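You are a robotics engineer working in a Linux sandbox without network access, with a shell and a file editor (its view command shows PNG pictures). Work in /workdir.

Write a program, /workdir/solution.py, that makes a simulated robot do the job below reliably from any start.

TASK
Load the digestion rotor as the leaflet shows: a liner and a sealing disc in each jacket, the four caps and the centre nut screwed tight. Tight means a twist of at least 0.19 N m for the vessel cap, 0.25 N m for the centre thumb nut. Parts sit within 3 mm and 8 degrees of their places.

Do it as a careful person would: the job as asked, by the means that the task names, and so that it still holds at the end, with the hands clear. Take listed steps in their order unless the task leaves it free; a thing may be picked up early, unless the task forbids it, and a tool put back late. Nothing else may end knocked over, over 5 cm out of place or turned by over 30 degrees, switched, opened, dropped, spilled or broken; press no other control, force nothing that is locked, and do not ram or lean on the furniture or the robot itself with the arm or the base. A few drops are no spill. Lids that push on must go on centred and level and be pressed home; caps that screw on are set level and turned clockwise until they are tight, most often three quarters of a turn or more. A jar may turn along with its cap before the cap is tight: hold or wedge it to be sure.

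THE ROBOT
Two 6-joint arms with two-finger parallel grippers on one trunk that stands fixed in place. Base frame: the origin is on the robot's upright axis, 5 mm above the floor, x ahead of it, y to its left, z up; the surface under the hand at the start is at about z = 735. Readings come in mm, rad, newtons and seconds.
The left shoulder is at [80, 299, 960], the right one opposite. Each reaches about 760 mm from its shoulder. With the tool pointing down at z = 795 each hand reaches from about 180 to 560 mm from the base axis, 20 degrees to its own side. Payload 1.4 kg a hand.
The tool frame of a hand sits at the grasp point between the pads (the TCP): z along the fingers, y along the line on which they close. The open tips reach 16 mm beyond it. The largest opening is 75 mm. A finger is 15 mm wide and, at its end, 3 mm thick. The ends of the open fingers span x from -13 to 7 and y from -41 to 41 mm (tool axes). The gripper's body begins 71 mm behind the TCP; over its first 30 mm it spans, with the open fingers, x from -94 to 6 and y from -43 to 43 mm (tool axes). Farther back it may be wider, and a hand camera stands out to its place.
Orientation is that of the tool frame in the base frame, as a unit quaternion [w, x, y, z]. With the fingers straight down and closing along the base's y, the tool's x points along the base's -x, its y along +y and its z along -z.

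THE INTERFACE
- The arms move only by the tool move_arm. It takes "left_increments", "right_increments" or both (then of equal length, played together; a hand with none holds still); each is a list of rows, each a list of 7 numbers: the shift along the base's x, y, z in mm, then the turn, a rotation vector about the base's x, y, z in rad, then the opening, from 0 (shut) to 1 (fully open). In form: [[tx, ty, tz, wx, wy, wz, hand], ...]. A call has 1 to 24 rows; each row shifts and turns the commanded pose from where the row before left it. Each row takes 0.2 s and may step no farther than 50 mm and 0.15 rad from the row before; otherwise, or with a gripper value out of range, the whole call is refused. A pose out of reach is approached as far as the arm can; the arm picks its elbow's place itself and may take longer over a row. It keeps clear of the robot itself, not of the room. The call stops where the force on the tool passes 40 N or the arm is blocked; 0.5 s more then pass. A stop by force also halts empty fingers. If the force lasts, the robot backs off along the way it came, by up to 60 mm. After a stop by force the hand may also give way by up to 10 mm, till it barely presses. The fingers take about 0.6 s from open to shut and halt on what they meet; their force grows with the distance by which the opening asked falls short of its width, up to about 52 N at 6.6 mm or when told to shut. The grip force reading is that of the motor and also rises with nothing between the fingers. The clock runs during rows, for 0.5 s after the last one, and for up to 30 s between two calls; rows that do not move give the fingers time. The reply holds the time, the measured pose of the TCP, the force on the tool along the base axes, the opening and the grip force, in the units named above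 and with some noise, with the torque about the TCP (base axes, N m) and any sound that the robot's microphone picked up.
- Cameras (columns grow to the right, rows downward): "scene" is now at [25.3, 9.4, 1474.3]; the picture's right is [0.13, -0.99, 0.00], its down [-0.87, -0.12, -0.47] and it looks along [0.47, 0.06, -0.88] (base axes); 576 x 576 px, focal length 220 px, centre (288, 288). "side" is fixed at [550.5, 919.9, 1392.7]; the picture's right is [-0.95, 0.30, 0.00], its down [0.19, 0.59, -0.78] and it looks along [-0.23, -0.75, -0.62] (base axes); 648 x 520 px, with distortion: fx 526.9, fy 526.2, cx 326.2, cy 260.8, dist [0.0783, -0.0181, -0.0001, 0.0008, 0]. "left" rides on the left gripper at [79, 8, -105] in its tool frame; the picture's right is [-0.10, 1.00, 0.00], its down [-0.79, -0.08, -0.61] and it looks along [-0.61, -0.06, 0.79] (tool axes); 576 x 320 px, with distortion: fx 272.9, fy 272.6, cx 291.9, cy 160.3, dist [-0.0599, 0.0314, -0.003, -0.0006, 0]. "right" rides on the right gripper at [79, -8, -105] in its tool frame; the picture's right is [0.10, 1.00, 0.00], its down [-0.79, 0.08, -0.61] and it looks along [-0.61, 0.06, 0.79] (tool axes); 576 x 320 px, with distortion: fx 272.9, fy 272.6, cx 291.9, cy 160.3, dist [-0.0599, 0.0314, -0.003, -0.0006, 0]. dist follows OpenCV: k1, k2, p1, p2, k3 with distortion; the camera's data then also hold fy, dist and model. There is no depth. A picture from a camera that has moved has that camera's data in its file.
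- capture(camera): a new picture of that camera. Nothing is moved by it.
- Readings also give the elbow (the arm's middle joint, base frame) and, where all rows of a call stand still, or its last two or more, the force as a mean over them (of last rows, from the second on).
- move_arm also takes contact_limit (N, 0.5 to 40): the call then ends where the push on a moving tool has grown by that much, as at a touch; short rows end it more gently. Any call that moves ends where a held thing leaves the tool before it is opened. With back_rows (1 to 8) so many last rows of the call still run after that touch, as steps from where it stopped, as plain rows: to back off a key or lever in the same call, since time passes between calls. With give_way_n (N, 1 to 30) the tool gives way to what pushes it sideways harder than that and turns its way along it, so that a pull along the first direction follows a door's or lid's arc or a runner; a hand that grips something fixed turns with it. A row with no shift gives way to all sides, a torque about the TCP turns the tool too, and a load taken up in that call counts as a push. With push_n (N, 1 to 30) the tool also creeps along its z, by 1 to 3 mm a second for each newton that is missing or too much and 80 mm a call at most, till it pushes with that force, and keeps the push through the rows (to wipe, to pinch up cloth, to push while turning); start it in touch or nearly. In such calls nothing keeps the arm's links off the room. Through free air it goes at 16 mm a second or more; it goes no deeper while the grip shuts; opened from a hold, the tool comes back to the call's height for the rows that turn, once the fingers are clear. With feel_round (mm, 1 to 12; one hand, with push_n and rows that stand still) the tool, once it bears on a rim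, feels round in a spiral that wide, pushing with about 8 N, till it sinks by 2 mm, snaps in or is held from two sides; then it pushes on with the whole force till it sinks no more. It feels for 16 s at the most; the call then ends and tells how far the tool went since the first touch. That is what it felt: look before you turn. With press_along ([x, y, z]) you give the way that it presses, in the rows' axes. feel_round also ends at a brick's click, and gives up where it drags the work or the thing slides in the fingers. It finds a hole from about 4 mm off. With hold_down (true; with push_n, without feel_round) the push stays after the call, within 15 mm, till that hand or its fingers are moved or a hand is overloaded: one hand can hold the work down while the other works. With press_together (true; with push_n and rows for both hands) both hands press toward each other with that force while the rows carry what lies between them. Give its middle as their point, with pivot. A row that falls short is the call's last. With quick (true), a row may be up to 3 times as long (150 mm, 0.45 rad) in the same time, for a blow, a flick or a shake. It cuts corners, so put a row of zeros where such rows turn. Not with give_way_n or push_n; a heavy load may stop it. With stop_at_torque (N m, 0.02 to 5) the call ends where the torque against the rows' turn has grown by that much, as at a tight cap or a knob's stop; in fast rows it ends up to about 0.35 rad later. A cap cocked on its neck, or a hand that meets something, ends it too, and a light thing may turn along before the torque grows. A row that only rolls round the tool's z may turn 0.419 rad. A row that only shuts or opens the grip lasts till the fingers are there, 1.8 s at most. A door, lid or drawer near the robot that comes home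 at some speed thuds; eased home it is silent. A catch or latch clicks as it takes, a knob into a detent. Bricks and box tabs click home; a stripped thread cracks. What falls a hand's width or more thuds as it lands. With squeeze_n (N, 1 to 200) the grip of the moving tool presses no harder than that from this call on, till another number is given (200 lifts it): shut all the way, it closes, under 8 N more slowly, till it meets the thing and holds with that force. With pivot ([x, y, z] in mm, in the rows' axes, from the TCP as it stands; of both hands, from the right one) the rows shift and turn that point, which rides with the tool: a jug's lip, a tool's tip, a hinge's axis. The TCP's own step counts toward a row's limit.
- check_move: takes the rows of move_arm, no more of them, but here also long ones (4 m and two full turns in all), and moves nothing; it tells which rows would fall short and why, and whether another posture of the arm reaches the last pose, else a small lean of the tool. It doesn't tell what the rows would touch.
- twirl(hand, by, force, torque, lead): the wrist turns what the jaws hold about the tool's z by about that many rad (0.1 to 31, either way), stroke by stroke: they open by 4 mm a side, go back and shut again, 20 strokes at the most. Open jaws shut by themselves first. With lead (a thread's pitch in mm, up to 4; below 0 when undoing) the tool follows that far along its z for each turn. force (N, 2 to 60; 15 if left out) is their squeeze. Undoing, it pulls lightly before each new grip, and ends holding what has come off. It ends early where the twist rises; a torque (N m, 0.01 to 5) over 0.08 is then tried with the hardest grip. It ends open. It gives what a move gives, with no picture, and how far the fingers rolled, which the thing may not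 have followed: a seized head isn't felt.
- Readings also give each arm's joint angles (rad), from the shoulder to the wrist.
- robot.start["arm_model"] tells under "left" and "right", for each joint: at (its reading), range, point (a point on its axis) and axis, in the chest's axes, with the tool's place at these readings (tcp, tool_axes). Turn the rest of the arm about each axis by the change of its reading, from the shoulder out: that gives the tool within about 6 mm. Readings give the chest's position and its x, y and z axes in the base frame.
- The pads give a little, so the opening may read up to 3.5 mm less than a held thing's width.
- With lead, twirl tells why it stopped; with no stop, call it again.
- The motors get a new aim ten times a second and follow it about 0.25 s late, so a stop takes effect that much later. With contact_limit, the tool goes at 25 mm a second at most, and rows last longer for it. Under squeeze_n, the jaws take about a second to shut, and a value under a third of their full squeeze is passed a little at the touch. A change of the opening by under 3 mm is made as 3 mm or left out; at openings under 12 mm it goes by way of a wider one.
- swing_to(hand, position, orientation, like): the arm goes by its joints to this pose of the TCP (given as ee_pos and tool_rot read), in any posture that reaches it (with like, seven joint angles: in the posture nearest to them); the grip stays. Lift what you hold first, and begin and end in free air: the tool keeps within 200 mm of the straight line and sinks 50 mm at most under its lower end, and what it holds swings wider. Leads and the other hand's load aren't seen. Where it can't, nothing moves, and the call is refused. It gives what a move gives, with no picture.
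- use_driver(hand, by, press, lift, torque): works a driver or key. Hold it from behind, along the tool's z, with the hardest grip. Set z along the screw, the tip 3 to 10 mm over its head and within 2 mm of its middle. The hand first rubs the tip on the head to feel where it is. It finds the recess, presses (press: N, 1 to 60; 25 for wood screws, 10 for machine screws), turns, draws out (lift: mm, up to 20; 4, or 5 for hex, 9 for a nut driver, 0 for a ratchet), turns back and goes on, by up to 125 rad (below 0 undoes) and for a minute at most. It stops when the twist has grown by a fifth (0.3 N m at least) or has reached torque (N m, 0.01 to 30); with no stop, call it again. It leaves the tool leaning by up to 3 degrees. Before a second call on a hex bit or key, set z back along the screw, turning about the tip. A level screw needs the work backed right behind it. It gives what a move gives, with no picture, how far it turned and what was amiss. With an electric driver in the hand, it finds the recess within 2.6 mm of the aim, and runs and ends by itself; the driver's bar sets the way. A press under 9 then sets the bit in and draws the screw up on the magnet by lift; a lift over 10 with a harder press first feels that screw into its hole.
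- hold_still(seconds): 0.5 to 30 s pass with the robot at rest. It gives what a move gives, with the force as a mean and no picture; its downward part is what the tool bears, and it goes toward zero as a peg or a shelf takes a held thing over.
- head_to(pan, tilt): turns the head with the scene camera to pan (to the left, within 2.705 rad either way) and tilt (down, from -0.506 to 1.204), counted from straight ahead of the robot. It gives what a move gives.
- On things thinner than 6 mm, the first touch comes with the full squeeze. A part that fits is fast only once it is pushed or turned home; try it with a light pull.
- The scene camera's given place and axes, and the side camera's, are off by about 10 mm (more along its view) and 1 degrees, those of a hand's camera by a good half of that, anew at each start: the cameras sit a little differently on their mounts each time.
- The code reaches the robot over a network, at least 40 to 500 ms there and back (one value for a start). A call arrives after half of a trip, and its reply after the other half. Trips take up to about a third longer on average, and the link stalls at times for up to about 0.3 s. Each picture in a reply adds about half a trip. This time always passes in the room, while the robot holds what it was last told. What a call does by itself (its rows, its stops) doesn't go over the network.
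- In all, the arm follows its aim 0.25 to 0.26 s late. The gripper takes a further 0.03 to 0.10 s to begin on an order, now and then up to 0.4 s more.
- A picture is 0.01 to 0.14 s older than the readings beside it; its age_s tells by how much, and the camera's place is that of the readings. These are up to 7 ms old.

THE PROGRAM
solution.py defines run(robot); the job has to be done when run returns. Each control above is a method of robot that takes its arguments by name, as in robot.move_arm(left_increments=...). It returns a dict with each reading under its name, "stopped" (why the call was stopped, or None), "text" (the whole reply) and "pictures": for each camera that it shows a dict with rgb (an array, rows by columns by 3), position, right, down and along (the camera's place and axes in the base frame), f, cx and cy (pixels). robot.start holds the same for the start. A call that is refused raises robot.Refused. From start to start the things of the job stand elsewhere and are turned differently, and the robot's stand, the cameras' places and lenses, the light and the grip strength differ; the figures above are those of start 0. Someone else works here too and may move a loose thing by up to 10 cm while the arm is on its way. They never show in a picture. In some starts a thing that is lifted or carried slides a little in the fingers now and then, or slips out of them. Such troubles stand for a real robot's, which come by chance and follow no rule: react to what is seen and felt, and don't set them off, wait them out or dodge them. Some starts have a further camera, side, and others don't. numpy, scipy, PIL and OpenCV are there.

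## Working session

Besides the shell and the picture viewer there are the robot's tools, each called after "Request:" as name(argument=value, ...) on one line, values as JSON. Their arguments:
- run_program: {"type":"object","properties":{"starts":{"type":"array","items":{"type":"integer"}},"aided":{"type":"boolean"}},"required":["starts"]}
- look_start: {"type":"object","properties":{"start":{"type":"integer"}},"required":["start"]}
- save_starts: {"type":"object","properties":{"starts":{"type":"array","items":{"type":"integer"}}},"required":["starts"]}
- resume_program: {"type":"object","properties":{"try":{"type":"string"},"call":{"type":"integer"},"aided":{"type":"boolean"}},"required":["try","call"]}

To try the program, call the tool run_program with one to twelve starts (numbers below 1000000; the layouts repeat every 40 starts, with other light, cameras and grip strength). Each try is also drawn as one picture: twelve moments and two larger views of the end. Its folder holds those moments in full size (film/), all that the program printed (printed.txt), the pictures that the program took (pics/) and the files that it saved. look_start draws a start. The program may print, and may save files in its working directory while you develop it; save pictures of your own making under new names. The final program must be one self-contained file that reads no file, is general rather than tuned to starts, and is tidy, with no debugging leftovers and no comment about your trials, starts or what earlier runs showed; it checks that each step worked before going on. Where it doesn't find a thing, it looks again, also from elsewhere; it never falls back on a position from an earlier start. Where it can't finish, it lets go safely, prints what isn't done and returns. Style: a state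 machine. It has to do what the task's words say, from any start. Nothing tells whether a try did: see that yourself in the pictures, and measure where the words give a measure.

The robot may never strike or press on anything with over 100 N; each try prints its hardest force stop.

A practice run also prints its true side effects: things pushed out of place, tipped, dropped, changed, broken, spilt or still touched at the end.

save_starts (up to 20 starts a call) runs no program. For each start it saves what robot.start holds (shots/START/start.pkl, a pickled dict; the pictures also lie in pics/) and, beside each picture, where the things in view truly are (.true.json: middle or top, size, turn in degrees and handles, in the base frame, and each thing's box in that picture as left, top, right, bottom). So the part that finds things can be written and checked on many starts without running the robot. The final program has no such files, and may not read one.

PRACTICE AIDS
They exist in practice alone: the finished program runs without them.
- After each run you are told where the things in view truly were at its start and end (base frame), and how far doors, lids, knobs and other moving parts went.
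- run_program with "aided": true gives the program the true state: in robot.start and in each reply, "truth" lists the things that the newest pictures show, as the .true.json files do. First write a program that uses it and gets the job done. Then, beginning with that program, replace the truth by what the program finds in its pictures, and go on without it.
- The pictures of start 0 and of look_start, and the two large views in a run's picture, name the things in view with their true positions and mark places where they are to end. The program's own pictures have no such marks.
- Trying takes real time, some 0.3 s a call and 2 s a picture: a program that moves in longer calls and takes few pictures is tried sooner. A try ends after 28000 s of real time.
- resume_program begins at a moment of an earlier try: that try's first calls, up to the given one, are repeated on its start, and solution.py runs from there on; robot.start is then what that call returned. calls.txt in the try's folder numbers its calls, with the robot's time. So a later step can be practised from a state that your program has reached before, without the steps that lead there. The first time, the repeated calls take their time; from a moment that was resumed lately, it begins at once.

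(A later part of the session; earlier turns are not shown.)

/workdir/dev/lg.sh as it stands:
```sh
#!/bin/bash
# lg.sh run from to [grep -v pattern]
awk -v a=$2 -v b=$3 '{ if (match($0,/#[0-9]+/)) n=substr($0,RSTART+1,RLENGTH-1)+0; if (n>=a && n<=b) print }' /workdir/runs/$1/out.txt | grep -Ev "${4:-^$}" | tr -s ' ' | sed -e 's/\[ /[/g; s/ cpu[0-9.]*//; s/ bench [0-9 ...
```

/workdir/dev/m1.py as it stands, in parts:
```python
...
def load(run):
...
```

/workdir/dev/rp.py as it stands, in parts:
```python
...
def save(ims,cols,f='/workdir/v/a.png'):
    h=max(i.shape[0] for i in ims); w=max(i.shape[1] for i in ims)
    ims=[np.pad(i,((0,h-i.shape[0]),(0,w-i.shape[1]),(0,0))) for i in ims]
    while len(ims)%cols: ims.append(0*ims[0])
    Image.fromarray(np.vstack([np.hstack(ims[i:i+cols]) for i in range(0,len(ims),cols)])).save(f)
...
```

Request:
run_program(starts=[137,57,177,257,233,234,235,236,241,242,243,244])

```text
start 137: the program ran to its end; ended at 1935 s after 1058 calls; force stops 0; side effects: none; picture: runs/047_start137/film.png
truly, at the start (base frame, mm): pressure jacket middle [228.0, 206.0, 784.0], turned -48.0 degrees; sample liner middle [503.0, 506.0, 780.0], turned -160.0 degrees; sealing disc middle [218.0, 491.0, 753.0], turned -113.0 degrees; pressure jacket middle [200.0, 332.0, 784.0], turned -143.0 degrees; sample liner middle [542.0, 399.0, 780.0], turned -146.0 degrees; sealing disc middle [300.0, 38.0, 753.0], turned 13.0 degrees; pressure jacket middle [379.0, 600.0, 784.0], turned -103.0 degrees; sample liner middle [209.0, 422.0, 760.0], turned 95.0 degrees; sealing disc middle [275.0, 130.0, 753.0], turned 89.0 degrees; pressure jacket middle [278.0, 625.0, 784.0], turned -63.0 degrees; sample liner middle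 [274.0, 402.0, 780.0], turned 159.0 degrees; sealing disc middle [181.0, 271.0, 753.0], turned 7.0 degrees; rotor shield middle [484.0, -79.0, 756.0], turned -167.0 degrees; vessel cap middle [334.0, -103.0, 763.0], turned -133.0 degrees; vessel cap middle [380.0, -368.0, 763.0], turned 137.0 degrees; vessel cap middle [497.0, -242.0, 763.0], turned -81.0 degrees
truly, at the end (base frame, mm): pressure jacket middle [459.0, 113.0, 800.0], turned -85.0 degrees; sample liner middle [372.0, 181.0, 814.0], turned 143.0 degrees; sealing disc middle [459.0, 114.0, 850.0], turned 118.0 degrees; pressure jacket middle [381.0, 104.0, 800.0], turned 94.0 degrees; sample liner middle [381.0, 103.0, 814.0], turned -133.0 degrees; sealing disc middle [372.0, 181.0, 850.0], turned 30.0 degrees; pressure jacket middle [372.0, 181.0, 800.0], turned 155.0 degrees; sample liner middle [449.0, 190.0, 814.0], turned 16.0 degrees; sealing disc middle [449.0, 190.0, 850.0], turned 174.0 degrees; pressure jacket middle [449.0, 190.0, 800.0], turned -145.0 degrees; sample liner middle [459.0, 113.0, 814.0], turned 1.0 degrees; sealing disc middle [382.0, 103.0, 850.0], turned -91.0 degrees; rotor shield middle [415.0, 147.0, 881.0], turned -122.0 degrees; vessel cap middle [381.0, 104.0, 848.0], turned -111.0 degrees; vessel cap middle [372.0, 181.0, 848.0], turned 156.0 degrees; vessel cap middle [449.0, 190.0, 848.0], turned -16.0 degrees
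t1935 w3695 n1058 [4, 4, 4, 4, 1, 1] 5 survey1 search3 choose30 inspec5 approa27 grasp27 carry20 align19 insert19 releas19 check19 recove3 set_do5 screw5 finish1 report1

start 57: the program ran to its end; ended at 1364 s after 785 calls; force stops 0; side effects: none; picture: runs/047_start57/film.png
truly, at the start (base frame, mm): pressure jacket middle [228.0, 206.0, 777.0], turned -48.0 degrees; sample liner middle [503.0, 506.0, 773.0], turned -160.0 degrees; sealing disc middle [218.0, 491.0, 746.0], turned -113.0 degrees; pressure jacket middle [200.0, 332.0, 777.0], turned -143.0 degrees; sample liner middle [542.0, 399.0, 773.0], turned -146.0 degrees; sealing disc middle [300.0, 38.0, 746.0], turned 13.0 degrees; pressure jacket middle [379.0, 600.0, 777.0], turned -103.0 degrees; sample liner middle [206.0, 420.0, 753.0], turned 96.0 degrees; sealing disc middle [275.0, 130.0, 746.0], turned 89.0 degrees; pressure jacket middle [278.0, 625.0, 777.0], turned -63.0 degrees; sample liner middle [274.0, 402.0, 773.0], turned 159.0 degrees; sealing disc middle [181.0, 271.0, 746.0], turned 7.0 degrees; rotor shield middle [484.0, -79.0, 749.0], turned -167.0 degrees; vessel cap middle [334.0, -103.0, 756.0], turned -133.0 degrees; vessel cap middle [380.0, -368.0, 756.0], turned 137.0 degrees; vessel cap middle [497.0, -242.0, 756.0], turned -81.0 degrees
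truly, at the end (base frame, mm): pressure jacket middle [450.0, 190.0, 793.0], turned -25.0 degrees; sample liner middle [458.0, 113.0, 807.0], turned 109.0 degrees; sealing disc middle [371.0, 182.0, 843.0], turned 117.0 degrees; pressure jacket middle [381.0, 104.0, 793.0], turned 95.0 degrees; sample liner middle [372.0, 182.0, 807.0], turned -170.0 degrees; sealing disc middle [382.0, 104.0, 843.0], turned 1.0 degrees; pressure jacket middle [458.0, 113.0, 793.0], turned -146.0 degrees; sample liner middle [381.0, 104.0, 807.0], turned 137.0 degrees; sealing disc middle [458.0, 113.0, 843.0], turned 124.0 degrees; pressure jacket middle [372.0, 182.0, 793.0], turned -145.0 degrees; sample liner middle [450.0, 191.0, 807.0], turned 146.0 degrees; sealing disc middle [449.0, 191.0, 843.0], turned 96.0 degrees; rotor shield middle [414.0, 147.0, 873.0], turned -122.0 degrees; vessel cap middle [458.0, 113.0, 841.0], turned -106.0 degrees; vessel cap middle [381.0, 104.0, 841.0], turned -158.0 degrees; vessel cap middle [372.0, 182.0, 841.0], turned -76.0 degrees
t1364 w3148 n785 [4, 4, 4, 4, 1, 1] 5 survey1 search1 choose21 inspec4 approa20 grasp20 carry19 align19 insert19 releas19 check19 set_do1 screw5 finish1 report1

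start 177: the program ran to its end; ended at 1456 s after 846 calls; force stops 0; side effects: none; picture: runs/047_start177/film.png
truly, at the start (base frame, mm): pressure jacket middle [228.0, 206.0, 772.0], turned -48.0 degrees; sample liner middle [503.0, 506.0, 768.0], turned -160.0 degrees; sealing disc middle [218.0, 491.0, 741.0], turned -113.0 degrees; pressure jacket middle [200.0, 332.0, 772.0], turned -143.0 degrees; sample liner middle [542.0, 399.0, 768.0], turned -146.0 degrees; sealing disc middle [300.0, 38.0, 741.0], turned 13.0 degrees; pressure jacket middle [379.0, 600.0, 772.0], turned -103.0 degrees; sample liner middle [212.0, 415.0, 747.0], turned 95.0 degrees; sealing disc middle [275.0, 130.0, 741.0], turned 89.0 degrees; pressure jacket middle [278.0, 625.0, 772.0], turned -63.0 degrees; sample liner middle [274.0, 402.0, 768.0], turned 159.0 degrees; sealing disc middle [181.0, 271.0, 741.0], turned 7.0 degrees; rotor shield middle [484.0, -79.0, 744.0], turned -167.0 degrees; vessel cap middle [334.0, -103.0, 751.0], turned -133.0 degrees; vessel cap middle [380.0, -368.0, 751.0], turned 137.0 degrees; vessel cap middle [497.0, -242.0, 751.0], turned -81.0 degrees
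truly, at the end (base frame, mm): pressure jacket middle [449.0, 191.0, 788.0], turned -85.0 degrees; sample liner middle [458.0, 113.0, 802.0], turned 173.0 degrees; sealing disc middle [449.0, 190.0, 838.0], turned 169.0 degrees; pressure jacket middle [381.0, 104.0, 788.0], turned 35.0 degrees; sample liner middle [381.0, 104.0, 802.0], turned -138.0 degrees; sealing disc middle [458.0, 113.0, 838.0], turned 35.0 degrees; pressure jacket middle [458.0, 113.0, 788.0], turned -146.0 degrees; sample liner middle [449.0, 190.0, 802.0], turned -176.0 degrees; sealing disc middle [371.0, 182.0, 838.0], turned 126.0 degrees; pressure jacket middle [372.0, 181.0, 788.0], turned -145.0 degrees; sample liner middle [371.0, 182.0, 802.0], turned 108.0 degrees; sealing disc middle [381.0, 103.0, 838.0], turned -133.0 degrees; rotor shield middle [415.0, 147.0, 868.0], turned -137.0 degrees; vessel cap middle [381.0, 104.0, 836.0], turned -110.0 degrees; vessel cap middle [372.0, 181.0, 836.0], turned 156.0 degrees; vessel cap middle [458.0, 113.0, 836.0], turned -1.0 degrees
t1456 w3386 n846 [4, 4, 4, 4, 1, 1] 5 survey1 search1 choose22 inspec5 approa21 grasp21 carry20 align20 insert20 releas19 check19 set_do2 screw5 finish1 report1

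start 257: the program ran to its end; ended at 1689 s after 897 calls; force stops 0; side effects: none; picture: runs/047_start257/film.png
truly, at the start (base frame, mm): pressure jacket middle [228.0, 206.0, 780.0], turned -48.0 degrees; sample liner middle [503.0, 506.0, 776.0], turned -160.0 degrees; sealing disc middle [218.0, 491.0, 749.0], turned -113.0 degrees; pressure jacket middle [200.0, 332.0, 780.0], turned -143.0 degrees; sample liner middle [542.0, 399.0, 776.0], turned -146.0 degrees; sealing disc middle [300.0, 38.0, 749.0], turned 13.0 degrees; pressure jacket middle [379.0, 600.0, 780.0], turned -103.0 degrees; sample liner middle [218.0, 427.0, 756.0], turned 101.0 degrees; sealing disc middle [275.0, 130.0, 749.0], turned 89.0 degrees; pressure jacket middle [278.0, 625.0, 780.0], turned -63.0 degrees; sample liner middle [274.0, 402.0, 776.0], turned 159.0 degrees; sealing disc middle [181.0, 271.0, 749.0], turned 7.0 degrees; rotor shield middle [484.0, -79.0, 752.0], turned -167.0 degrees; vessel cap middle [334.0, -103.0, 759.0], turned -133.0 degrees; vessel cap middle [380.0, -368.0, 759.0], turned 137.0 degrees; vessel cap middle [497.0, -242.0, 759.0], turned -81.0 degrees
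truly, at the end (base frame, mm): pressure jacket middle [449.0, 190.0, 796.0], turned -25.0 degrees; sample liner middle [371.0, 182.0, 810.0], turned 144.0 degrees; sealing disc middle [371.0, 182.0, 846.0], turned 115.0 degrees; pressure jacket middle [380.0, 104.0, 796.0], turned 94.0 degrees; sample liner middle [380.0, 104.0, 810.0], turned -105.0 degrees; sealing disc middle [380.0, 104.0, 846.0], turned 21.0 degrees; pressure jacket middle [372.0, 182.0, 796.0], turned 154.0 degrees; sample liner middle [449.0, 190.0, 810.0], turned 145.0 degrees; sealing disc middle [458.0, 113.0, 846.0], turned 134.0 degrees; pressure jacket middle [458.0, 113.0, 796.0], turned -146.0 degrees; sample liner middle [458.0, 113.0, 810.0], turned 103.0 degrees; sealing disc middle [449.0, 190.0, 846.0], turned 92.0 degrees; rotor shield middle [414.0, 148.0, 877.0], turned -122.0 degrees; vessel cap middle [458.0, 113.0, 844.0], turned -106.0 degrees; vessel cap middle [380.0, 104.0, 844.0], turned -158.0 degrees; vessel cap middle [372.0, 182.0, 844.0], turned -76.0 degrees
t1689 w3349 n897 [4, 4, 4, 4, 1, 1] 5 survey1 search2 choose23 inspec4 approa21 grasp20 carry19 align19 insert19 releas19 check19 set_do1 screw5 finish1 report1

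start 233: the program ran to its end; ended at 1823 s after 1061 calls; force stops 0; side effects: none; picture: runs/047_start233/film.png
truly, at the start (base frame, mm): pressure jacket middle [529.0, 100.0, 787.0], turned 171.0 degrees; sample liner middle [526.0, 317.0, 783.0], turned -77.0 degrees; sealing disc middle [503.0, 191.0, 756.0], turned 176.0 degrees; pressure jacket middle [418.0, 170.0, 787.0], turned 167.0 degrees; sample liner middle [659.0, 311.0, 783.0], turned 22.0 degrees; sealing disc middle [652.0, -84.0, 756.0], turned -56.0 degrees; pressure jacket middle [327.0, 391.0, 787.0], turned 105.0 degrees; sample liner middle [538.0, 433.0, 783.0], turned 125.0 degrees; sealing disc middle [413.0, 371.0, 756.0], turned 12.0 degrees; pressure jacket middle [455.0, 246.0, 787.0], turned -82.0 degrees; sample liner middle [353.0, 13.0, 783.0], turned 169.0 degrees; sealing disc middle [345.0, 104.0, 756.0], turned 92.0 degrees; rotor shield middle [522.0, -216.0, 759.0], turned -2.0 degrees; vessel cap middle [314.0, -99.0, 766.0], turned -14.0 degrees; vessel cap middle [656.0, -220.0, 766.0], turned -46.0 degrees; vessel cap middle [363.0, -186.0, 766.0], turned 66.0 degrees
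truly, at the end (base frame, mm): pressure jacket middle [489.0, 8.0, 803.0], turned 146.0 degrees; sample liner middle [567.0, 5.0, 817.0], turned -138.0 degrees; sealing disc middle [489.0, 7.0, 853.0], turned 151.0 degrees; pressure jacket middle [486.0, -70.0, 803.0], turned 146.0 degrees; sample liner middle [563.0, -74.0, 817.0], turned -19.0 degrees; sealing disc middle [563.0, -74.0, 853.0], turned -23.0 degrees; pressure jacket middle [566.0, 5.0, 803.0], turned 26.0 degrees; sample liner middle [489.0, 8.0, 817.0], turned 66.0 degrees; sealing disc middle [567.0, 4.0, 853.0], turned -48.0 degrees; pressure jacket middle [563.0, -74.0, 803.0], turned 147.0 degrees; sample liner middle [485.0, -70.0, 817.0], turned 157.0 degrees; sealing disc middle [486.0, -71.0, 853.0], turned 65.0 degrees; rotor shield middle [527.0, -33.0, 884.0], turned -10.0 degrees; vessel cap middle [563.0, -74.0, 851.0], turned -66.0 degrees; vessel cap middle [566.0, 5.0, 851.0], turned -16.0 degrees; vessel cap middle [486.0, -70.0, 851.0], turned 70.0 degrees
t1823 w3961 n1061 [4, 4, 4, 4, 1, 1] 5 survey1 search1 choose22 inspec3 approa21 grasp21 carry20 align27 insert26 releas18 check18 set_do3 screw5 finish1 report1

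start 234: the program ran to its end; ended at 1618 s after 979 calls; force stops 0; side effects: none; picture: runs/047_start234/film.png
truly, at the start (base frame, mm): pressure jacket middle [610.0, -203.0, 785.0], turned -130.0 degrees; sample liner middle [545.0, 229.0, 781.0], turned -18.0 degrees; sealing disc middle [294.0, 2.0, 754.0], turned -42.0 degrees; pressure jacket middle [475.0, 276.0, 785.0], turned 168.0 degrees; sample liner middle [405.0, 297.0, 781.0], turned 9.0 degrees; sealing disc middle [481.0, 121.0, 754.0], turned -61.0 degrees; pressure jacket middle [296.0, 118.0, 785.0], turned -126.0 degrees; sample liner middle [356.0, 208.0, 781.0], turned 163.0 degrees; sealing disc middle [670.0, -6.0, 754.0], turned -150.0 degrees; pressure jacket middle [690.0, 115.0, 785.0], turned -116.0 degrees; sample liner middle [348.0, -106.0, 781.0], turned 161.0 degrees; sealing disc middle [366.0, 70.0, 754.0], turned 129.0 degrees; rotor shield middle [524.0, -561.0, 757.0], turned -85.0 degrees; vessel cap middle [250.0, -399.0, 764.0], turned 70.0 degrees; vessel cap middle [456.0, -357.0, 764.0], turned -115.0 degrees; vessel cap middle [240.0, -532.0, 764.0], turned 67.0 degrees
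truly, at the end (base frame, mm): pressure jacket middle [531.0, -108.0, 801.0], turned -43.0 degrees; sample liner middle [531.0, -108.0, 815.0], turned 15.0 degrees; sealing disc middle [454.0, -93.0, 851.0], turned -78.0 degrees; pressure jacket middle [470.0, -16.0, 801.0], turned 76.0 degrees; sample liner middle [546.0, -32.0, 815.0], turned -51.0 degrees; sealing disc middle [531.0, -108.0, 851.0], turned -143.0 degrees; pressure jacket middle [455.0, -92.0, 801.0], turned -163.0 degrees; sample liner middle [470.0, -16.0, 815.0], turned 123.0 degrees; sealing disc middle [470.0, -16.0, 851.0], turned -169.0 degrees; pressure jacket middle [546.0, -32.0, 801.0], turned -163.0 degrees; sample liner middle [454.0, -93.0, 815.0], turned 158.0 degrees; sealing disc middle [546.0, -32.0, 851.0], turned 96.0 degrees; rotor shield middle [500.0, -62.0, 882.0], turned -70.0 degrees; vessel cap middle [470.0, -16.0, 849.0], turned -138.0 degrees; vessel cap middle [546.0, -32.0, 849.0], turned -77.0 degrees; vessel cap middle [531.0, -108.0, 849.0], turned 134.0 degrees
t1618 w3632 n979 [4, 4, 4, 4, 1, 1] 5 survey1 search4 choose29 approa25 grasp25 set_do4 inspec5 recove3 carry19 align21 insert21 releas18 check18 screw5 finish1 report1

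start 235: the program ran to its end; ended at 1560 s after 943 calls; force stops 0; side effects: none; picture: runs/047_start235/film.png
truly, at the start (base frame, mm): pressure jacket middle [638.0, 123.0, 787.0], turned -59.0 degrees; sample liner middle [560.0, 138.0, 783.0], turned 118.0 degrees; sealing disc middle [346.0, -107.0, 756.0], turned -78.0 degrees; pressure jacket middle [663.0, -90.0, 787.0], turned 151.0 degrees; sample liner middle [491.0, 63.0, 783.0], turned 3.0 degrees; sealing disc middle [622.0, -208.0, 756.0], turned -84.0 degrees; pressure jacket middle [429.0, 198.0, 787.0], turned 136.0 degrees; sample liner middle [683.0, 216.0, 783.0], turned 64.0 degrees; sealing disc middle [411.0, -261.0, 756.0], turned 107.0 degrees; pressure jacket middle [356.0, 237.0, 787.0], turned 27.0 degrees; sample liner middle [371.0, -24.0, 783.0], turned 81.0 degrees; sealing disc middle [350.0, -426.0, 756.0], turned 143.0 degrees; rotor shield middle [619.0, -359.0, 759.0], turned 79.0 degrees; vessel cap middle [487.0, -642.0, 766.0], turned -61.0 degrees; vessel cap middle [523.0, -524.0, 766.0], turned -23.0 degrees; vessel cap middle [349.0, -647.0, 766.0], turned 3.0 degrees
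truly, at the end (base frame, mm): pressure jacket middle [555.0, -89.0, 803.0], turned -103.0 degrees; sample liner middle [478.0, -74.0, 817.0], turned 85.0 degrees; sealing disc middle [540.0, -165.0, 853.0], turned -135.0 degrees; pressure jacket middle [539.0, -165.0, 803.0], turned -164.0 degrees; sample liner middle [463.0, -150.0, 817.0], turned -15.0 degrees; sealing disc middle [462.0, -149.0, 853.0], turned -62.0 degrees; pressure jacket middle [463.0, -150.0, 803.0], turned 136.0 degrees; sample liner middle [540.0, -165.0, 817.0], turned -52.0 degrees; sealing disc middle [478.0, -74.0, 853.0], turned 179.0 degrees; pressure jacket middle [478.0, -73.0, 803.0], turned -44.0 degrees; sample liner middle [554.0, -89.0, 817.0], turned 56.0 degrees; sealing disc middle [554.0, -88.0, 853.0], turned 164.0 degrees; rotor shield middle [510.0, -119.0, 884.0], turned 87.0 degrees; vessel cap middle [555.0, -89.0, 852.0], turned 2.0 degrees; vessel cap middle [463.0, -150.0, 852.0], turned 26.0 degrees; vessel cap middle [478.0, -73.0, 851.0], turned 25.0 degrees
t1560 w3615 n943 [4, 4, 4, 4, 1, 1] 5 survey1 search2 choose25 inspec4 approa23 grasp22 carry18 align25 insert25 releas18 check18 set_do3 screw5 recove1 finish1 report1

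start 236: the simulator could not run this start; take another

start 241: the program ran to its end; ended at 1465 s after 817 calls; force stops 0; side effects: none; picture: runs/047_start241/film.png
truly, at the start (base frame, mm): pressure jacket middle [275.0, 287.0, 779.0], turned -121.0 degrees; sample liner middle [421.0, 180.0, 775.0], turned 42.0 degrees; sealing disc middle [308.0, 71.0, 748.0], turned -61.0 degrees; pressure jacket middle [318.0, 359.0, 779.0], turned -164.0 degrees; sample liner middle [390.0, 69.0, 775.0], turned 135.0 degrees; sealing disc middle [601.0, -15.0, 748.0], turned -131.0 degrees; pressure jacket middle [343.0, 191.0, 779.0], turned -50.0 degrees; sample liner middle [528.0, 417.0, 775.0], turned -86.0 degrees; sealing disc middle [293.0, -212.0, 748.0], turned 98.0 degrees; pressure jacket middle [642.0, 273.0, 779.0], turned -99.0 degrees; sample liner middle [327.0, 12.0, 775.0], turned -3.0 degrees; sealing disc middle [227.0, -207.0, 748.0], turned 107.0 degrees; rotor shield middle [681.0, -283.0, 751.0], turned -50.0 degrees; vessel cap middle [362.0, -268.0, 758.0], turned -27.0 degrees; vessel cap middle [559.0, -471.0, 758.0], turned 76.0 degrees; vessel cap middle [244.0, -432.0, 758.0], turned -93.0 degrees
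truly, at the end (base frame, mm): pressure jacket middle [494.0, -115.0, 795.0], turned -98.0 degrees; sample liner middle [494.0, -115.0, 809.0], turned 83.0 degrees; sealing disc middle [503.0, -38.0, 845.0], turned -111.0 degrees; pressure jacket middle [425.0, -29.0, 795.0], turned 142.0 degrees; sample liner middle [417.0, -107.0, 809.0], turned 125.0 degrees; sealing disc middle [425.0, -30.0, 845.0], turned -81.0 degrees; pressure jacket middle [417.0, -107.0, 795.0], turned -98.0 degrees; sample liner middle [425.0, -30.0, 809.0], turned -147.0 degrees; sealing disc middle [417.0, -107.0, 845.0], turned 75.0 degrees; pressure jacket middle [502.0, -38.0, 795.0], turned -158.0 degrees; sample liner middle [503.0, -38.0, 809.0], turned -28.0 degrees; sealing disc middle [494.0, -116.0, 845.0], turned 0.0 degrees; rotor shield middle [460.0, -72.0, 875.0], turned -51.0 degrees; vessel cap middle [417.0, -107.0, 843.0], turned 4.0 degrees; vessel cap middle [502.0, -38.0, 843.0], turned 128.0 degrees; vessel cap middle [425.0, -29.0, 843.0], turned 68.0 degrees
t1465 w3387 n817 [4, 4, 4, 4, 1, 1] 5 survey1 search1 choose21 inspec4 approa20 grasp20 carry19 align19 insert18 releas18 check18 set_do2 screw5 finish1 report1

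start 242: the program ran to its end; ended at 1810 s after 944 calls; force stops 0; side effects: none; picture: runs/047_start242/film.png
truly, at the start (base frame, mm): pressure jacket middle [280.0, 105.0, 789.0], turned 10.0 degrees; sample liner middle [342.0, 86.0, 785.0], turned -16.0 degrees; sealing disc middle [352.0, 174.0, 758.0], turned 106.0 degrees; pressure jacket middle [403.0, 100.0, 789.0], turned -176.0 degrees; sample liner middle [489.0, 213.0, 785.0], turned 8.0 degrees; sealing disc middle [359.0, -18.0, 758.0], turned -66.0 degrees; pressure jacket middle [410.0, 297.0, 789.0], turned 84.0 degrees; sample liner middle [432.0, 390.0, 785.0], turned -87.0 degrees; sealing disc middle [301.0, -265.0, 758.0], turned -26.0 degrees; pressure jacket middle [702.0, 322.0, 789.0], turned -46.0 degrees; sample liner middle [646.0, -77.0, 785.0], turned -111.0 degrees; sealing disc middle [321.0, -348.0, 758.0], turned -84.0 degrees; rotor shield middle [566.0, -275.0, 761.0], turned -18.0 degrees; vessel cap middle [310.0, -106.0, 768.0], turned 176.0 degrees; vessel cap middle [600.0, -470.0, 768.0], turned 6.0 degrees; vessel cap middle [400.0, -425.0, 768.0], turned 113.0 degrees
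truly, at the end (base frame, mm): pressure jacket middle [440.0, -105.0, 805.0], turned 21.0 degrees; sample liner middle [440.0, -105.0, 819.0], turned -40.0 degrees; sealing disc middle [450.0, -28.0, 855.0], turned 74.0 degrees; pressure jacket middle [450.0, -27.0, 805.0], turned 140.0 degrees; sample liner middle [528.0, -37.0, 819.0], turned -46.0 degrees; sealing disc middle [440.0, -105.0, 855.0], turned -116.0 degrees; pressure jacket middle [517.0, -115.0, 805.0], turned 142.0 degrees; sample liner middle [450.0, -27.0, 819.0], turned -150.0 degrees; sealing disc middle [517.0, -114.0, 855.0], turned -80.0 degrees; pressure jacket middle [527.0, -37.0, 805.0], turned -99.0 degrees; sample liner middle [517.0, -115.0, 819.0], turned 173.0 degrees; sealing disc middle [528.0, -37.0, 855.0], turned -16.0 degrees; rotor shield middle [483.0, -71.0, 886.0], turned -33.0 degrees; vessel cap middle [450.0, -27.0, 853.0], turned -153.0 degrees; vessel cap middle [517.0, -115.0, 853.0], turned -2.0 degrees; vessel cap middle [527.0, -37.0, 853.0], turned 157.0 degrees
t1810 w3877 n944 [4, 4, 4, 4, 1, 1] 5 survey1 search4 choose26 inspec3 approa22 grasp21 carry18 align23 insert23 releas18 check18 set_do3 screw5 finish1 report1

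start 243: the program ran to its end; ended at 1368 s after 770 calls; force stops 0; side effects: none; picture: runs/047_start243/film.png
truly, at the start (base frame, mm): pressure jacket middle [383.0, 478.0, 779.0], turned -60.0 degrees; sample liner middle [584.0, 286.0, 775.0], turned 92.0 degrees; sealing disc middle [237.0, 412.0, 748.0], turned 82.0 degrees; pressure jacket middle [438.0, 280.0, 779.0], turned 20.0 degrees; sample liner middle [291.0, 330.0, 775.0], turned -148.0 degrees; sealing disc middle [295.0, 85.0, 748.0], turned -42.0 degrees; pressure jacket middle [333.0, 409.0, 779.0], turned -82.0 degrees; sample liner middle [378.0, 593.0, 775.0], turned 75.0 degrees; sealing disc middle [365.0, -26.0, 748.0], turned -130.0 degrees; pressure jacket middle [371.0, 270.0, 779.0], turned -114.0 degrees; sample liner middle [415.0, 363.0, 775.0], turned 126.0 degrees; sealing disc middle [336.0, 175.0, 748.0], turned -165.0 degrees; rotor shield middle [509.0, -54.0, 751.0], turned -86.0 degrees; vessel cap middle [712.0, 10.0, 758.0], turned 148.0 degrees; vessel cap middle [717.0, -153.0, 758.0], turned 43.0 degrees; vessel cap middle [641.0, -271.0, 758.0], turned 124.0 degrees
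truly, at the end (base frame, mm): pressure jacket middle [440.0, 173.0, 795.0], turned -146.0 degrees; sample liner middle [449.0, 95.0, 809.0], turned 114.0 degrees; sealing disc middle [449.0, 95.0, 845.0], turned -92.0 degrees; pressure jacket middle [518.0, 181.0, 795.0], turned 34.0 degrees; sample liner middle [518.0, 181.0, 809.0], turned -143.0 degrees; sealing disc middle [518.0, 181.0, 845.0], turned 33.0 degrees; pressure jacket middle [526.0, 104.0, 795.0], turned -146.0 degrees; sample liner middle [526.0, 104.0, 809.0], turned 1.0 degrees; sealing disc middle [440.0, 173.0, 845.0], turned -116.0 degrees; pressure jacket middle [449.0, 95.0, 795.0], turned -86.0 degrees; sample liner middle [440.0, 173.0, 809.0], turned 74.0 degrees; sealing disc middle [526.0, 104.0, 845.0], turned -173.0 degrees; rotor shield middle [483.0, 138.0, 876.0], turned -41.0 degrees; vessel cap middle [518.0, 181.0, 843.0], turned -167.0 degrees; vessel cap middle [526.0, 104.0, 843.0], turned 96.0 degrees; vessel cap middle [440.0, 173.0, 843.0], turned 168.0 degrees
t1368 w3196 n770 [4, 4, 4, 4, 1, 1] 5 survey1 search1 choose20 inspec4 approa19 grasp19 carry18 align18 insert18 releas18 check18 screw5 set_do1 finish1 report1

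start 244: the program ran to its end; ended at 1868 s after 1043 calls; force stops 0; side effects: none; picture: runs/047_start244/film.png
truly, at the start (base frame, mm): pressure jacket middle [303.0, 433.0, 780.0], turned 6.0 degrees; sample liner middle [522.0, 442.0, 776.0], turned -99.0 degrees; sealing disc middle [458.0, 168.0, 749.0], turned -117.0 degrees; pressure jacket middle [417.0, 413.0, 780.0], turned 76.0 degrees; sample liner middle [342.0, 265.0, 776.0], turned -74.0 degrees; sealing disc middle [399.0, 226.0, 749.0], turned 78.0 degrees; pressure jacket middle [273.0, 238.0, 780.0], turned -72.0 degrees; sample liner middle [299.0, 333.0, 776.0], turned -150.0 degrees; sealing disc middle [385.0, -189.0, 749.0], turned 31.0 degrees; pressure jacket middle [619.0, 225.0, 780.0], turned -70.0 degrees; sample liner middle [609.0, 63.0, 776.0], turned -89.0 degrees; sealing disc middle [267.0, -294.0, 749.0], turned -2.0 degrees; rotor shield middle [513.0, -255.0, 752.0], turned -173.0 degrees; vessel cap middle [539.0, -409.0, 759.0], turned -165.0 degrees; vessel cap middle [300.0, -162.0, 759.0], turned -166.0 degrees; vessel cap middle [428.0, -457.0, 759.0], turned -91.0 degrees
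truly, at the end (base frame, mm): pressure jacket middle [493.0, 35.0, 796.0], turned -40.0 degrees; sample liner middle [416.0, 46.0, 810.0], turned -167.0 degrees; sealing disc middle [582.0, -148.0, 763.0], turned -122.0 degrees; pressure jacket middle [416.0, 46.0, 796.0], turned 19.0 degrees; sample liner middle [405.0, -31.0, 810.0], turned -53.0 degrees; sealing disc middle [416.0, 46.0, 846.0], turned 43.0 degrees; pressure jacket middle [405.0, -31.0, 796.0], turned -100.0 degrees; sample liner middle [493.0, 35.0, 810.0], turned 178.0 degrees; sealing disc middle [405.0, -31.0, 846.0], turned 50.0 degrees; pressure jacket middle [540.0, -112.0, 761.0], turned -145.0 degrees; sample liner middle [552.0, -122.0, 762.0], turned 60.0 degrees; sealing disc middle [493.0, 35.0, 846.0], turned 116.0 degrees; rotor shield middle [513.0, -255.0, 752.0], turned -173.0 degrees; vessel cap middle [493.0, 35.0, 844.0], turned -92.0 degrees; vessel cap middle [416.0, 46.0, 844.0], turned -140.0 degrees; vessel cap middle [582.0, -148.0, 764.0], turned 48.0 degrees
t1868 w3361 n1043 [4, 4, 4, 4, 0, 0] 3 survey1 search1 choose18 inspec4 approa18 grasp18 carry16 align16 insert16 releas16 check16 set_do2 screw42 recove40 finish2 report1
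```

```bash
cd /workdir && python dev/sm.py '047*' | cut -c1-700; grep -h '^   |' runs/047*/out.txt | sed -e 's/[0-9.]\+/N/g' | cut -c1-140 | sort | uniq -c | sort -rn | head
```

```text
047_start137  SEARCH14(FLIP) J J195:gc <DROP5>[REC204] SEARCH207 J J J299:g[down] J315:g[down] J L359:g <DROP6>[REC368] SEARCH371 L L L420:g <there is nothing between the fingers>[REC430] L433:g[down] L D468:g[down] L485:g[down] L D D D D589:gca(HB)(HB)(HB)ir(T z5.4 l1.9) D C638:gcairS(18.79) C716:gcairS(18.97) C796:gcairS(19.00) C860:gcairS(18.83) S N974:gcairS(37.95) finish
047_start177  SEARCH14(FLIP) J J J J156:gcai[down] J L L L L297:g[down] L D D D D392:gca(HB)(HB)(HB)ir(T z6.4 l1.3) D C439:gcairS(18.72) C522:gcairS(18.99) C597:gcairS(18.94)(T z-2.8 l0.3) C665:gcairS(18.95) S N756:gcairS(38.02) finish
047_start233  SEARCH14 J J J80:g[down] J J L L L L228:g[down] L D D D D348:gcacaiaiaiaiaiaiai[down] D C463:gcairS(18.93) C532:gcairS(19.35)(T z2.0 l1.3) C674:gcairS(19.07) C759:gcairS(18.67) S890:gcaiair N921:gcairS(37.98) finish
047_start234  SEARCH13 D17:g[down] J36:g <DROP6>[REC43] SEARCH46 J J J J140:g[down] J L L L L258:g[down] L273:gc <DROP4>[REC283] SEARCH286 L291:g[down] L D D D382:gcair(F z16.2 l0.8) D C436:gcairS(18.79) C508:g <DROP5>[REC514] SEARCH517 C522:gcairS(18.77) C625:gcairS(18.83) C734:gcairS(19.13) S N843:gcaiaiaiairS(37.92) finish
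047_start235  SEARCH13 J J J J111:g[down] J L L L L241:g[down] L D D D D C356:gcairS(18.87) C435:gcairS(18.96) C542:gcairS(18.84) C639:g <DROP6>[REC647] SEARCH650 C659: C662:g[down] C679:gcairS(19.06) S767:gcaiaiaiaiaiaiaiair N837:gcairS(37.97) finish
047_start236  SEARCH14 J J J J L L L SEARCH175 L178:g[down] L D D D D C293:gcairS(18.76) C383:gcairS(18.96) C449:gcair(T z2.5 l4.4)S
047_start241  SEARCH13 J J J J113:g[down] J L L L L D D D D314:gca(HF)[down] D C348:gcairS(18.75) C417:gcairS(18.78)(T z-1.9 l0.2) C516:gcairS(18.83) C609:gcairS(18.94) S N711:gcairS(38.02) finish
047_start242  SEARCH13 J J J78:g[down] J J125:g[down] J SEARCH178 L L L L259:g[down] SEARCH276 L D D326: SEARCH329 D D D C412:gcairS(18.78) C496:gcairS(18.80) C563:gcairS(18.82) C663:gcairS(18.78) S N789:gcaiaiaiaiaiairS(38.12) finish
047_start243  SEARCH14 J J J J L L L L D D D D C293:gcairS(18.86) C382:gcairS(18.76) C454:gcairS(18.73) C547:g[down] C562:gcairS(18.84) S N666:gcairS(38.09) finish
047_start244  SEARCH14 J J J J111:g[down] J L L L L236:g[down] L D D D D C354:gcairS(19.00) C424:gcairS(18.88) C491:gcairS(18.82) C597:gcairS <there is nothing between the fingers>[REC646]S <there is nothing between the fingers>[REC655]S <there is nothing between the fingers>[REC666]S <there is nothing between the fingers>[REC676]S <there is nothing between the fingers>[REC686]S <there is nothing between the fingers>[REC696] <the arm is held back>[REC698]S <there is nothing between the fingers>[REC707]S <there is nothing between the fingers>[REC716]S <there is nothing between the fingers>[REC726]S <there is nothing between the fingers>[REC736]S <there is nothing between the fingers>[REC746] 
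047_start257  SEARCH14(FLIP) J J J J L L L L319:g[down] L D355: SEARCH358 D D D D458:gca(HB)(HB)(HB)ir(T z6.8 l3.3) D C504:gcairS(18.94) C566:gcairS(18.76) C635:gcairS(18.76) C710:gcairS(18.93) S N817:gcairS(37.96) finish
047_start57  SEARCH14(FLIP) J J J J L L L L239:g[down] L D D D D351:gcair(T z5.3 l0.2) D C396:gcairS(18.92) C460:gcairS(18.80) C530:gcairS(18.77) C605:gcairS(18.92) S N701:gcairS(37.88) finish
     56    | stopped in row N (left hand): the torque grew by the amount asked; the commanded pose is now the measured one
     54    | stopped in row N (right hand): the torque grew by the amount asked; the commanded pose is now the measured one
      3    | stopped in row N (right hand): the held thing left the tool; the commanded pose is now the measured one
      3    | stopped in row N (left hand): the held thing left the tool; the commanded pose is now the measured one
```

```bash
cd /workdir && dev/lg.sh 047_start244 608 660 | cut -c1-200; tail -5 runs/047_start236/out.txt | cut -c1-200; tail -3 runs/047_start236/calls.txt 2>/dev/null | cut -c1-200; ls runs/047_start236 | grep -v jpg
```

```text
 #608 move r n1 t1114 p [480.1 -29. 913. ] e [0.2 -0.1 2.3] [1 1 -10 10 -4 2] F [-6 -3 -3] Tz -0.03 gap 47.6
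 #609 look right rotor [446.1 -6.4] -1.732 r69 s98 j80 j74 c96
 held [-0.7 0.1 0.8] lean 0.4 sup 0.97
 #610 move r n1 t1116 p [478.5 -29.6 908.2] e [-1. -0.1 -2.8] [3 0 10 -7 -7 0] F [2 3 0] Tz 0.01 gap 47.6
 #611 move r n1 t1117 p [479. -30.6 912.2] e [-0.8 -1.3 -0.2] [-1 2 -4 10 0 2] F [-2 -1 -3] Tz 0.04 gap 47.6
 #612 look right rotor [446.2 -6.7] -1.734 r72 s98 j88 j68 c95
 held [-0.6 0.1 0.8] lean 0.3 sup 0.95
 #613 move r n1 t1118 p [480.1 -29.6 910. ] e [0.4 -0. -2.3] [0 1 8 -10 -3 1] F [8 6 1] Tz -0.04 gap 47.6
 #614 move r n1 t1120 p [478.1 -30.6 909.6] e [-1.5 -1.5 -2.5] [0 0 7 1 -2 1] F [-8 -5 -4] Tz -0.04 gap 47.6
 #615 move r n1 t1120 p [479.2 -29.4 912.2] e [-0.2 -0.7 0.6] [-1 -2 0 3 0 1] F [-2 0 -1] Tz -0.01 gap 47.6
 #616 look right rotor [446.3 -6.7] -1.734 r71 s95 j82 j63 c96
 held [-0.5 0.1 0.7] lean 0.2 sup 0.96
== #616 t1120 w1567 insert cap 7 [478.2 -52. 863.5] right cost 0.1 tilt 0.40 yaw -0.26 
 #617 move r n7 t1124 p [477.8 -29.9 892.2] e [-1.5 -0.8 -2.7] [1 -2 13 -7 -1 0] F [-6 -5 -2] Tz -0.05 gap 47.6
 #618 move r n2 t1125 p [479.6 -29.1 886.2] e [0.3 0.2 3.8] [1 -4 -8 9 -2 -1] F [6 4 5] Tz -0.04 gap 47.6
== #618 t1125 w1572 release cap 7 [479.4 -52.4 837.9] right cost 0.1 tilt 0.40 yaw -0.26 
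 #619 move r n2 t1126 p [479.8 -29.3 887.2] e [0.5 0. 4.7] [1 -5 -9 11 -4 -3] F [2 3 1] Tz 0.02 gap 50.8
 #620 move r n2 t1128 p [479.7 -29.3 887.2] e [0.4 0. 4.7] [0 -5 -9 11 -2 -1] F [3 2 1] Tz -0.04 gap 57.7
 #621 move r n5 t1129 p [482.4 -28.1 920.6] e [2.1 1.2 2.6] [0 -4 0 -9 0 -1] F [-3 -2 -3] Tz -0.04 gap 57.7
== #621 t1129 w1577 check cap 7 [479. -52.5 838.1] right cost 0.1 tilt 0.40 yaw -0.26 
 #622 look right rotor [446.4 -7.2] -1.741 r75 s96 j79 c87
 SEATED cap True -0.0 -0.3 0.9 lean 0.5 sup 0.90
== #622 t1129 w1578 screw cap 7 [478.3 -52.6 837.2] right cost 0.1 tilt 0.40 yaw -0.26 
 #623 move r n6 t1133 p [485.8 -32.7 910.2] e [1.4 0.1 1.1] [2 5 -14 5 -10 1] F [-13 -8 -3] Tz 0.1 gap 57.7
 #624 look right rotor [453.7 -2.8] -1.730 r68 s99 j76 j72
 #625 move r n3 t1135 p [498.7 -27.1 908.7] e [4.8 0.8 1.4] [0 -1 -4 -16 -10 1] F [-9 -6 -2] Tz 0.06 gap 57.7
 #626 move r n1 t1136 p [496.9 -26.6 908.2] e [3.2 1.2 0.7] [0 -2 2 -15 -4 -1] F [-5 -3 -2] Tz 0.07 gap 57.7
 #627 move r n5 t1138 p [491.8 -28.6 880.9] e [-0.9 -1.4 -0.2] [-2 5 -10 15 0 -4] F [8 5 2] Tz 0.0 gap 57.7
 #628 move r n3 t1139 p [492.8 -26. 878.7] e [1.1 -0.7 -0.4] [-3 9 -17 9 0 -6] F [-10 -6 -1] Tz -0.06 gap 57.7 quick=True
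 #629 look right rotor [456. -0.8] -1.723 r71 s96 j80 j66 j85
 #630 move r n2 t1141 p [497.1 -23. 879.2] e [1.5 -1.6 1.1] [-5 19 -42 24 1 -4] F [1 0 1] Tz -0.04 gap 57.7
 #631 move r n2 t1143 p [494.1 -26. 873.1] e [-1.6 -4.7 -5.1] [-8 13 -5 15 5 -5] F [-4 -2 0] Tz 0.03 gap 48.4
 #632 move r n8 t1146 p [488.1 -25.1 877.4] e [-8.3 0.3 -3. ] [1 -2 14 14 21 10] F [11 6 -1] Tz 0.05 gap 48.4 quick=True stop_at_torque=0.24
 #633 move r n2 t1148 p [486.9 -24.6 876.1] e [-9.5 0.8 -4.3] [3 1 14 16 22 10] F [0 0 -1] Tz 0.07 gap 57.4
 #634 move r n6 t1150 p [498.5 -22.7 880.3] e [3.5 -0.1 1.3] [-3 36 -78 35 -3 -6] F [2 1 0] Tz -0.07 gap 57.4 quick=True
 #635 look right rotor [457.8 -0.2] -1.723 r65 s97 j66 j61 j86
 #636 move r n2 t1152 p [491.3 -27.3 868. ] e [-3.7 -4.8 -10.9] [-5 14 16 6 1 -8] F [6 4 2] Tz -0.01 gap 48.7
 #637 move r n8 t1155 p [488.6 -23.7 872. ] e [-10.2 0.9 -7. ] [2 5 17 13 25 17] F [7 4 0] Tz 0.13 gap 48.4 quick=True stop_at_torque=0.24
 #638 move r n2 t1157 p [487.6 -23.4 870.9] e [-11.1 1.2 -8.1] [3 3 25 8 27 17] F [4 1 0] Tz 0.02 gap 57.4
 #639 move r n6 t1159 p [489.6 -26. 859. ] e [-7.8 -4.2 -19. ] [-1 8 61 -12 4 -7] F [-1 0 0] Tz -0.07 gap 57.4 quick=True
 #640 look right rotor [458.2 -0.2] -1.726 r65 s97 j65 j50 j89 !j[-39. 39.]
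 #641 move r n2 t1162 p [485. -27.4 850.4] e [-12.3 -5.6 -27.6] [-5 -1 117 -33 21 -11] F [1 1 0] Tz 0.0 gap 47.3
 #642 move r n8 t1164 p [494.4 -26. 872.5] e [-3.9 -0.5 -6.8] [2 5 15 -2 2 3] F [12 6 0] Tz 0.07 gap 47.0 quick=True stop_at_torque=0.24
 #643 move r n2 t1166 p [494. -26.4 871.2] e [-4.3 -0.9 -8. ] [2 2 25 -10 1 4] F [4 2 0] Tz 0.0 gap 58.0
 #644 move r n6 t1168 p [491.4 -28.4 857.1] e [-6. -6.3 -20.5] [-5 17 50 -9 0 -3] F [-8 -5 0] Tz -0.09 gap 58.0 quick=True
 #645 look right rotor [457.9 -0.2] -1.727 r53 s92 j67 j78 !j[39. 39.]
 #646 move r n2 t1170 p [485.9 -33.2 849.1] e [-11.5 -11.1 -28.6] [-8 2 114 -24 0 -4] F [-2 -1 0] Tz 0.03 gap 0.0
A move did not go through: there is nothing between the fingers
== #646 t1170 w1664 recover cap 7 [490.4 -45.1 835.3] right cost 0.1 tilt 0.40 yaw -0.26 
 #647 move r n2 t1172 p [485.4 -34.8 848.8] e [-0.4 -1.6 -0.3] [-3 -3 7 0 0 0] F [1 1 0] Tz 0.01 gap 57.7
== #647 t1172 w1665 screw cap 7 [490.4 -45.1 835.3] right cost 0.1 tilt 0.40 yaw -0.26 
 #648 move r n15 t1176 p [488.5 -35.1 917.5] e [-1.1 -0.9 -0.4] [-2 2 -6 15 2 -6] F [1 1 0] Tz -0.05 gap 57.7
 #649 look right rotor [445.8 -7.5] -1.734 r59 j82 j92 !j[39. 39.]
 #650 move r n4 t1179 p [475.4 -44.1 916.5] e [-0.4 -1. -1.5] [-3 2 0 4 4 6] F [-2 0 -2] Tz -0.13 gap 57.7
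 #651 move r n5 t1181 p [473.7 -40.9 890.6] e [-0.2 0.3 2. ] [0 -1 -10 16 3 0] F [0 -1 2] Tz 0.01 gap 57.7
 #652 move r n3 t1182 p [483.4 -42. 879. ] e [0.6 0.5 1.3] [-1 1 -6 3 4 4] F [5 1 1] Tz 0.04 gap 57.7 quick=True
 #653 look right rotor [448.6 -5.8] -1.734 r59 j85 j90 !j[39. 39.]
 #654 move r n2 t1184 p [487.5 -40.8 877.4] e [-0.1 0.1 0.5] [0 3 -6 8 2 8] F [-7 -1 0] Tz 0.03 gap 57.7
 #655 move r n2 t1186 p [487.7 -40.5 878.4] e [0.1 0.3 1.6] [0 3 -11 12 2 8] F [1 1 0] Tz 0.0 gap 0.0
A move did not go through: there is nothing between the fingers
== #655 t1186 w1677 recover cap 7 [480.8 -50.9 835.3] right cost 0.1 tilt 0.40 yaw -0.26 
 #656 move r n2 t1187 p [487.4 -40.5 879.5] e [-0.3 0. 1.1] [0 0 -3 5 2 0] F [1 1 0] Tz -0.04 gap 57.1
 #657 move r n6 t1189 p [488.8 -40.2 918.8] e [0.4 0.3 -0.7] [1 14 -24 17 -2 1] F [-12 -2 -2] Tz -0.05 gap 57.1
== #657 t1189 w1679 screw cap 7 [480.8 -50.9 835.3] right cost 0.1 tilt 0.40 yaw -0.26 
 #658 move r n24 t1196 p [472.8 -36.3 957.5] e [-14.7 -8.5 50.1] [-28 -102 -7 26 150 431] F [-7 -5 -4] Tz 0.04 gap 57.1
 #659 move r n8 t1198 p [488.8 -26.9 909. ] e [1.3 0.9 1.7] [2 5 -15 6 -5 2] F [2 1 2] Tz 0.05 gap 57.1
 #660 look right rotor [453.5 -1.9] -1.728 s97 j86 !r[453. -2.] !j[39. 39.]
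     #579 move r n24 t1118 p [451.  176.9 880.7] e [ -0.1 -10.3  10.7] [-208 -384  859 -978  983  866] F [-1 -1  0] Tz 0.09 gap 48.0 quick=True stop_at_torque=0.24
     #580 move r n24 t1124 p [451.5 187.2 871. ] e [0.3 0.  1. ] [  -5  -58  122 -123   31   67] F [ -4 -13   0] Tz 0.08 gap 48.0 quick=True stop_at_torque=0.24
     #581 move r n1 t1125 p [451.4 187.6 870.6] e [0.3 0.5 0.6] [ -1 -14  30 -32   4   9] F [ -5 -11   1] Tz 0.04 gap 48.0 quick=True stop_at_torque=0.24
     #582 move r n2 t1126 p [451.8 186.6 866.5] e [ 0.7 -0.6 -3.5] [ -2  -9  35 -38   5  15] F [3 5 0] Tz 0.01 gap 57.9
     #583 move r n7 t1129 p [461.3 171.9 875.9] e [ 0.5  0.3 -2.5] [ -1   3   6 -15   3   0] F [-15  -8   0] Tz -0.13 gap 57.9 quick=True
clutter.npy
moves.pkl
out.txt
pics
printed.txt
snaps.pkl
solution.py
```

```bash
cd /workdir/dev && cat > g7.py <<'EOF'
from rp import *
np.set_printoptions(precision=3,suppress=True,linewidth=200)
run,a,b=sys.argv[1],int(sys.argv[2]),int(sys.argv[3])
with open('/workdir/runs/%s/moves.pkl'%run,'rb') as h:
    while True:
        try: n,t,k,kw,d,aim,q=pickle.load(h)
        except EOFError: break
        if a<=n<=b:
            rows=np.array(kw[k+'_increments'])
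            print(n,'aim',aim,'q',q,'sum',rows[:,:3].sum(0).round(1))
EOF
python g7.py 047_start244 621 647; cd ..; python -c "
from PIL import Image
ims=[Image.open('runs/047_start244/v%04d.jpg'%n) for n in (622,624,629,635,640,645)]
W=Image.new('RGB',(1440,1200))
for k,i in enumerate(ims):
    i.thumbnail((720,400)); W.paste(i,((k%2)*720,(k//2)*400))
W.save('v/a.png')"
```

```text
621 aim [ 0.593  0.697  1.14   0.943 -0.253 -0.828] q [ 0.592  0.693  1.14   0.934 -0.253 -0.829] sum [ 1.3  1.  40.9]
623 aim [ 0.503  0.948  0.712  1.34  -0.066 -1.162] q [ 0.505  0.953  0.698  1.346 -0.075 -1.161] sum [  3.   -5.6 -25. ]
625 aim [ 0.502  1.046  0.535  1.419 -0.064 -1.165] q [ 0.502  1.045  0.531  1.403 -0.073 -1.164] sum [ 9.1  4.8 -2.3]
626 aim [ 0.502  1.046  0.534  1.419 -0.064 -1.165] q [ 0.503  1.044  0.536  1.404 -0.068 -1.166] sum [-3.3  0.2  4.7]
627 aim [ 0.504  0.994  0.739  1.263 -0.064 -1.165] q [ 0.503  0.999  0.729  1.278 -0.064 -1.169] sum [  2.    1.6 -18. ]
628 aim [ 0.536  1.105  0.53   1.31  -0.01  -0.411] q [ 0.533  1.114  0.513  1.319 -0.01  -0.417] sum [ -4.1   2.9 -15.2]
630 aim [ 0.54   1.165  0.415  1.359 -0.015 -0.41 ] q [ 0.535  1.184  0.373  1.383 -0.014 -0.414] sum [ 4.6  2.6 -1.3]
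631 aim [ 0.54   1.165  0.415  1.359 -0.015 -0.41 ] q [ 0.532  1.178  0.41   1.374 -0.01  -0.415] sum [-1.1 -4.1  1.1]
632 aim [ 0.506  0.91   0.904  1.255 -0.071 -1.951] q [ 0.507  0.909  0.917  1.269 -0.051 -1.941] sum [ 2.9  2.7 14.3]
633 aim [ 0.506  0.91   0.904  1.255 -0.071 -1.951] q [ 0.509  0.911  0.918  1.271 -0.05  -1.941] sum [-7.7 -2.3 -9.4]
634 aim [ 0.537  1.159  0.424  1.359 -0.011 -0.411] q [ 0.534  1.195  0.346  1.394 -0.014 -0.417] sum [ 4.4  3.8 -5.2]
636 aim [ 0.537  1.159  0.424  1.359 -0.011 -0.411] q [ 0.532  1.173  0.44   1.365 -0.01  -0.419] sum [-3.4 -7.4 -7.1]
637 aim [ 0.505  0.924  0.884  1.259 -0.072 -1.949] q [ 0.507  0.929  0.901  1.272 -0.047 -1.932] sum [ 9.   6.5 20.2]
638 aim [ 0.505  0.924  0.884  1.259 -0.072 -1.949] q [ 0.508  0.927  0.909  1.267 -0.045 -1.932] sum [ -9.6  -1.7 -13.4]
639 aim [ 0.537  1.217  0.313  1.412 -0.012 -0.41 ] q [ 0.535  1.225  0.374  1.401 -0.007 -0.417] sum [ -9.3  -6.1 -23.7]
641 aim [ 0.537  1.217  0.313  1.412 -0.012 -0.41 ] q [ 0.532  1.215  0.429  1.379  0.009 -0.421] sum [ 4.1 -0.1  1.2]
642 aim [ 0.504  0.923  0.884  1.263 -0.073 -1.95 ] q [ 0.506  0.928  0.899  1.26  -0.071 -1.948] sum [14.5  7.  36.2]
643 aim [ 0.504  0.923  0.884  1.263 -0.073 -1.95 ] q [ 0.506  0.925  0.909  1.253 -0.071 -1.946] sum [ -3.3  -3.1 -13.2]
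644 aim [ 0.536  1.214  0.319  1.41  -0.012 -0.411] q [ 0.531  1.231  0.368  1.401 -0.012 -0.414] sum [-14.3  -3.6 -23.1]
646 aim [ 0.536  1.214  0.319  1.41  -0.012 -0.411] q [ 0.528  1.216  0.433  1.385 -0.012 -0.415] sum [ 6.3 -2.   0.8]
647 aim [ 0.528  1.216  0.433  1.385 -0.012 -0.415] q [ 0.526  1.213  0.44   1.386 -0.012 -0.415] sum [-0.6 -1.7 -0.9]
```

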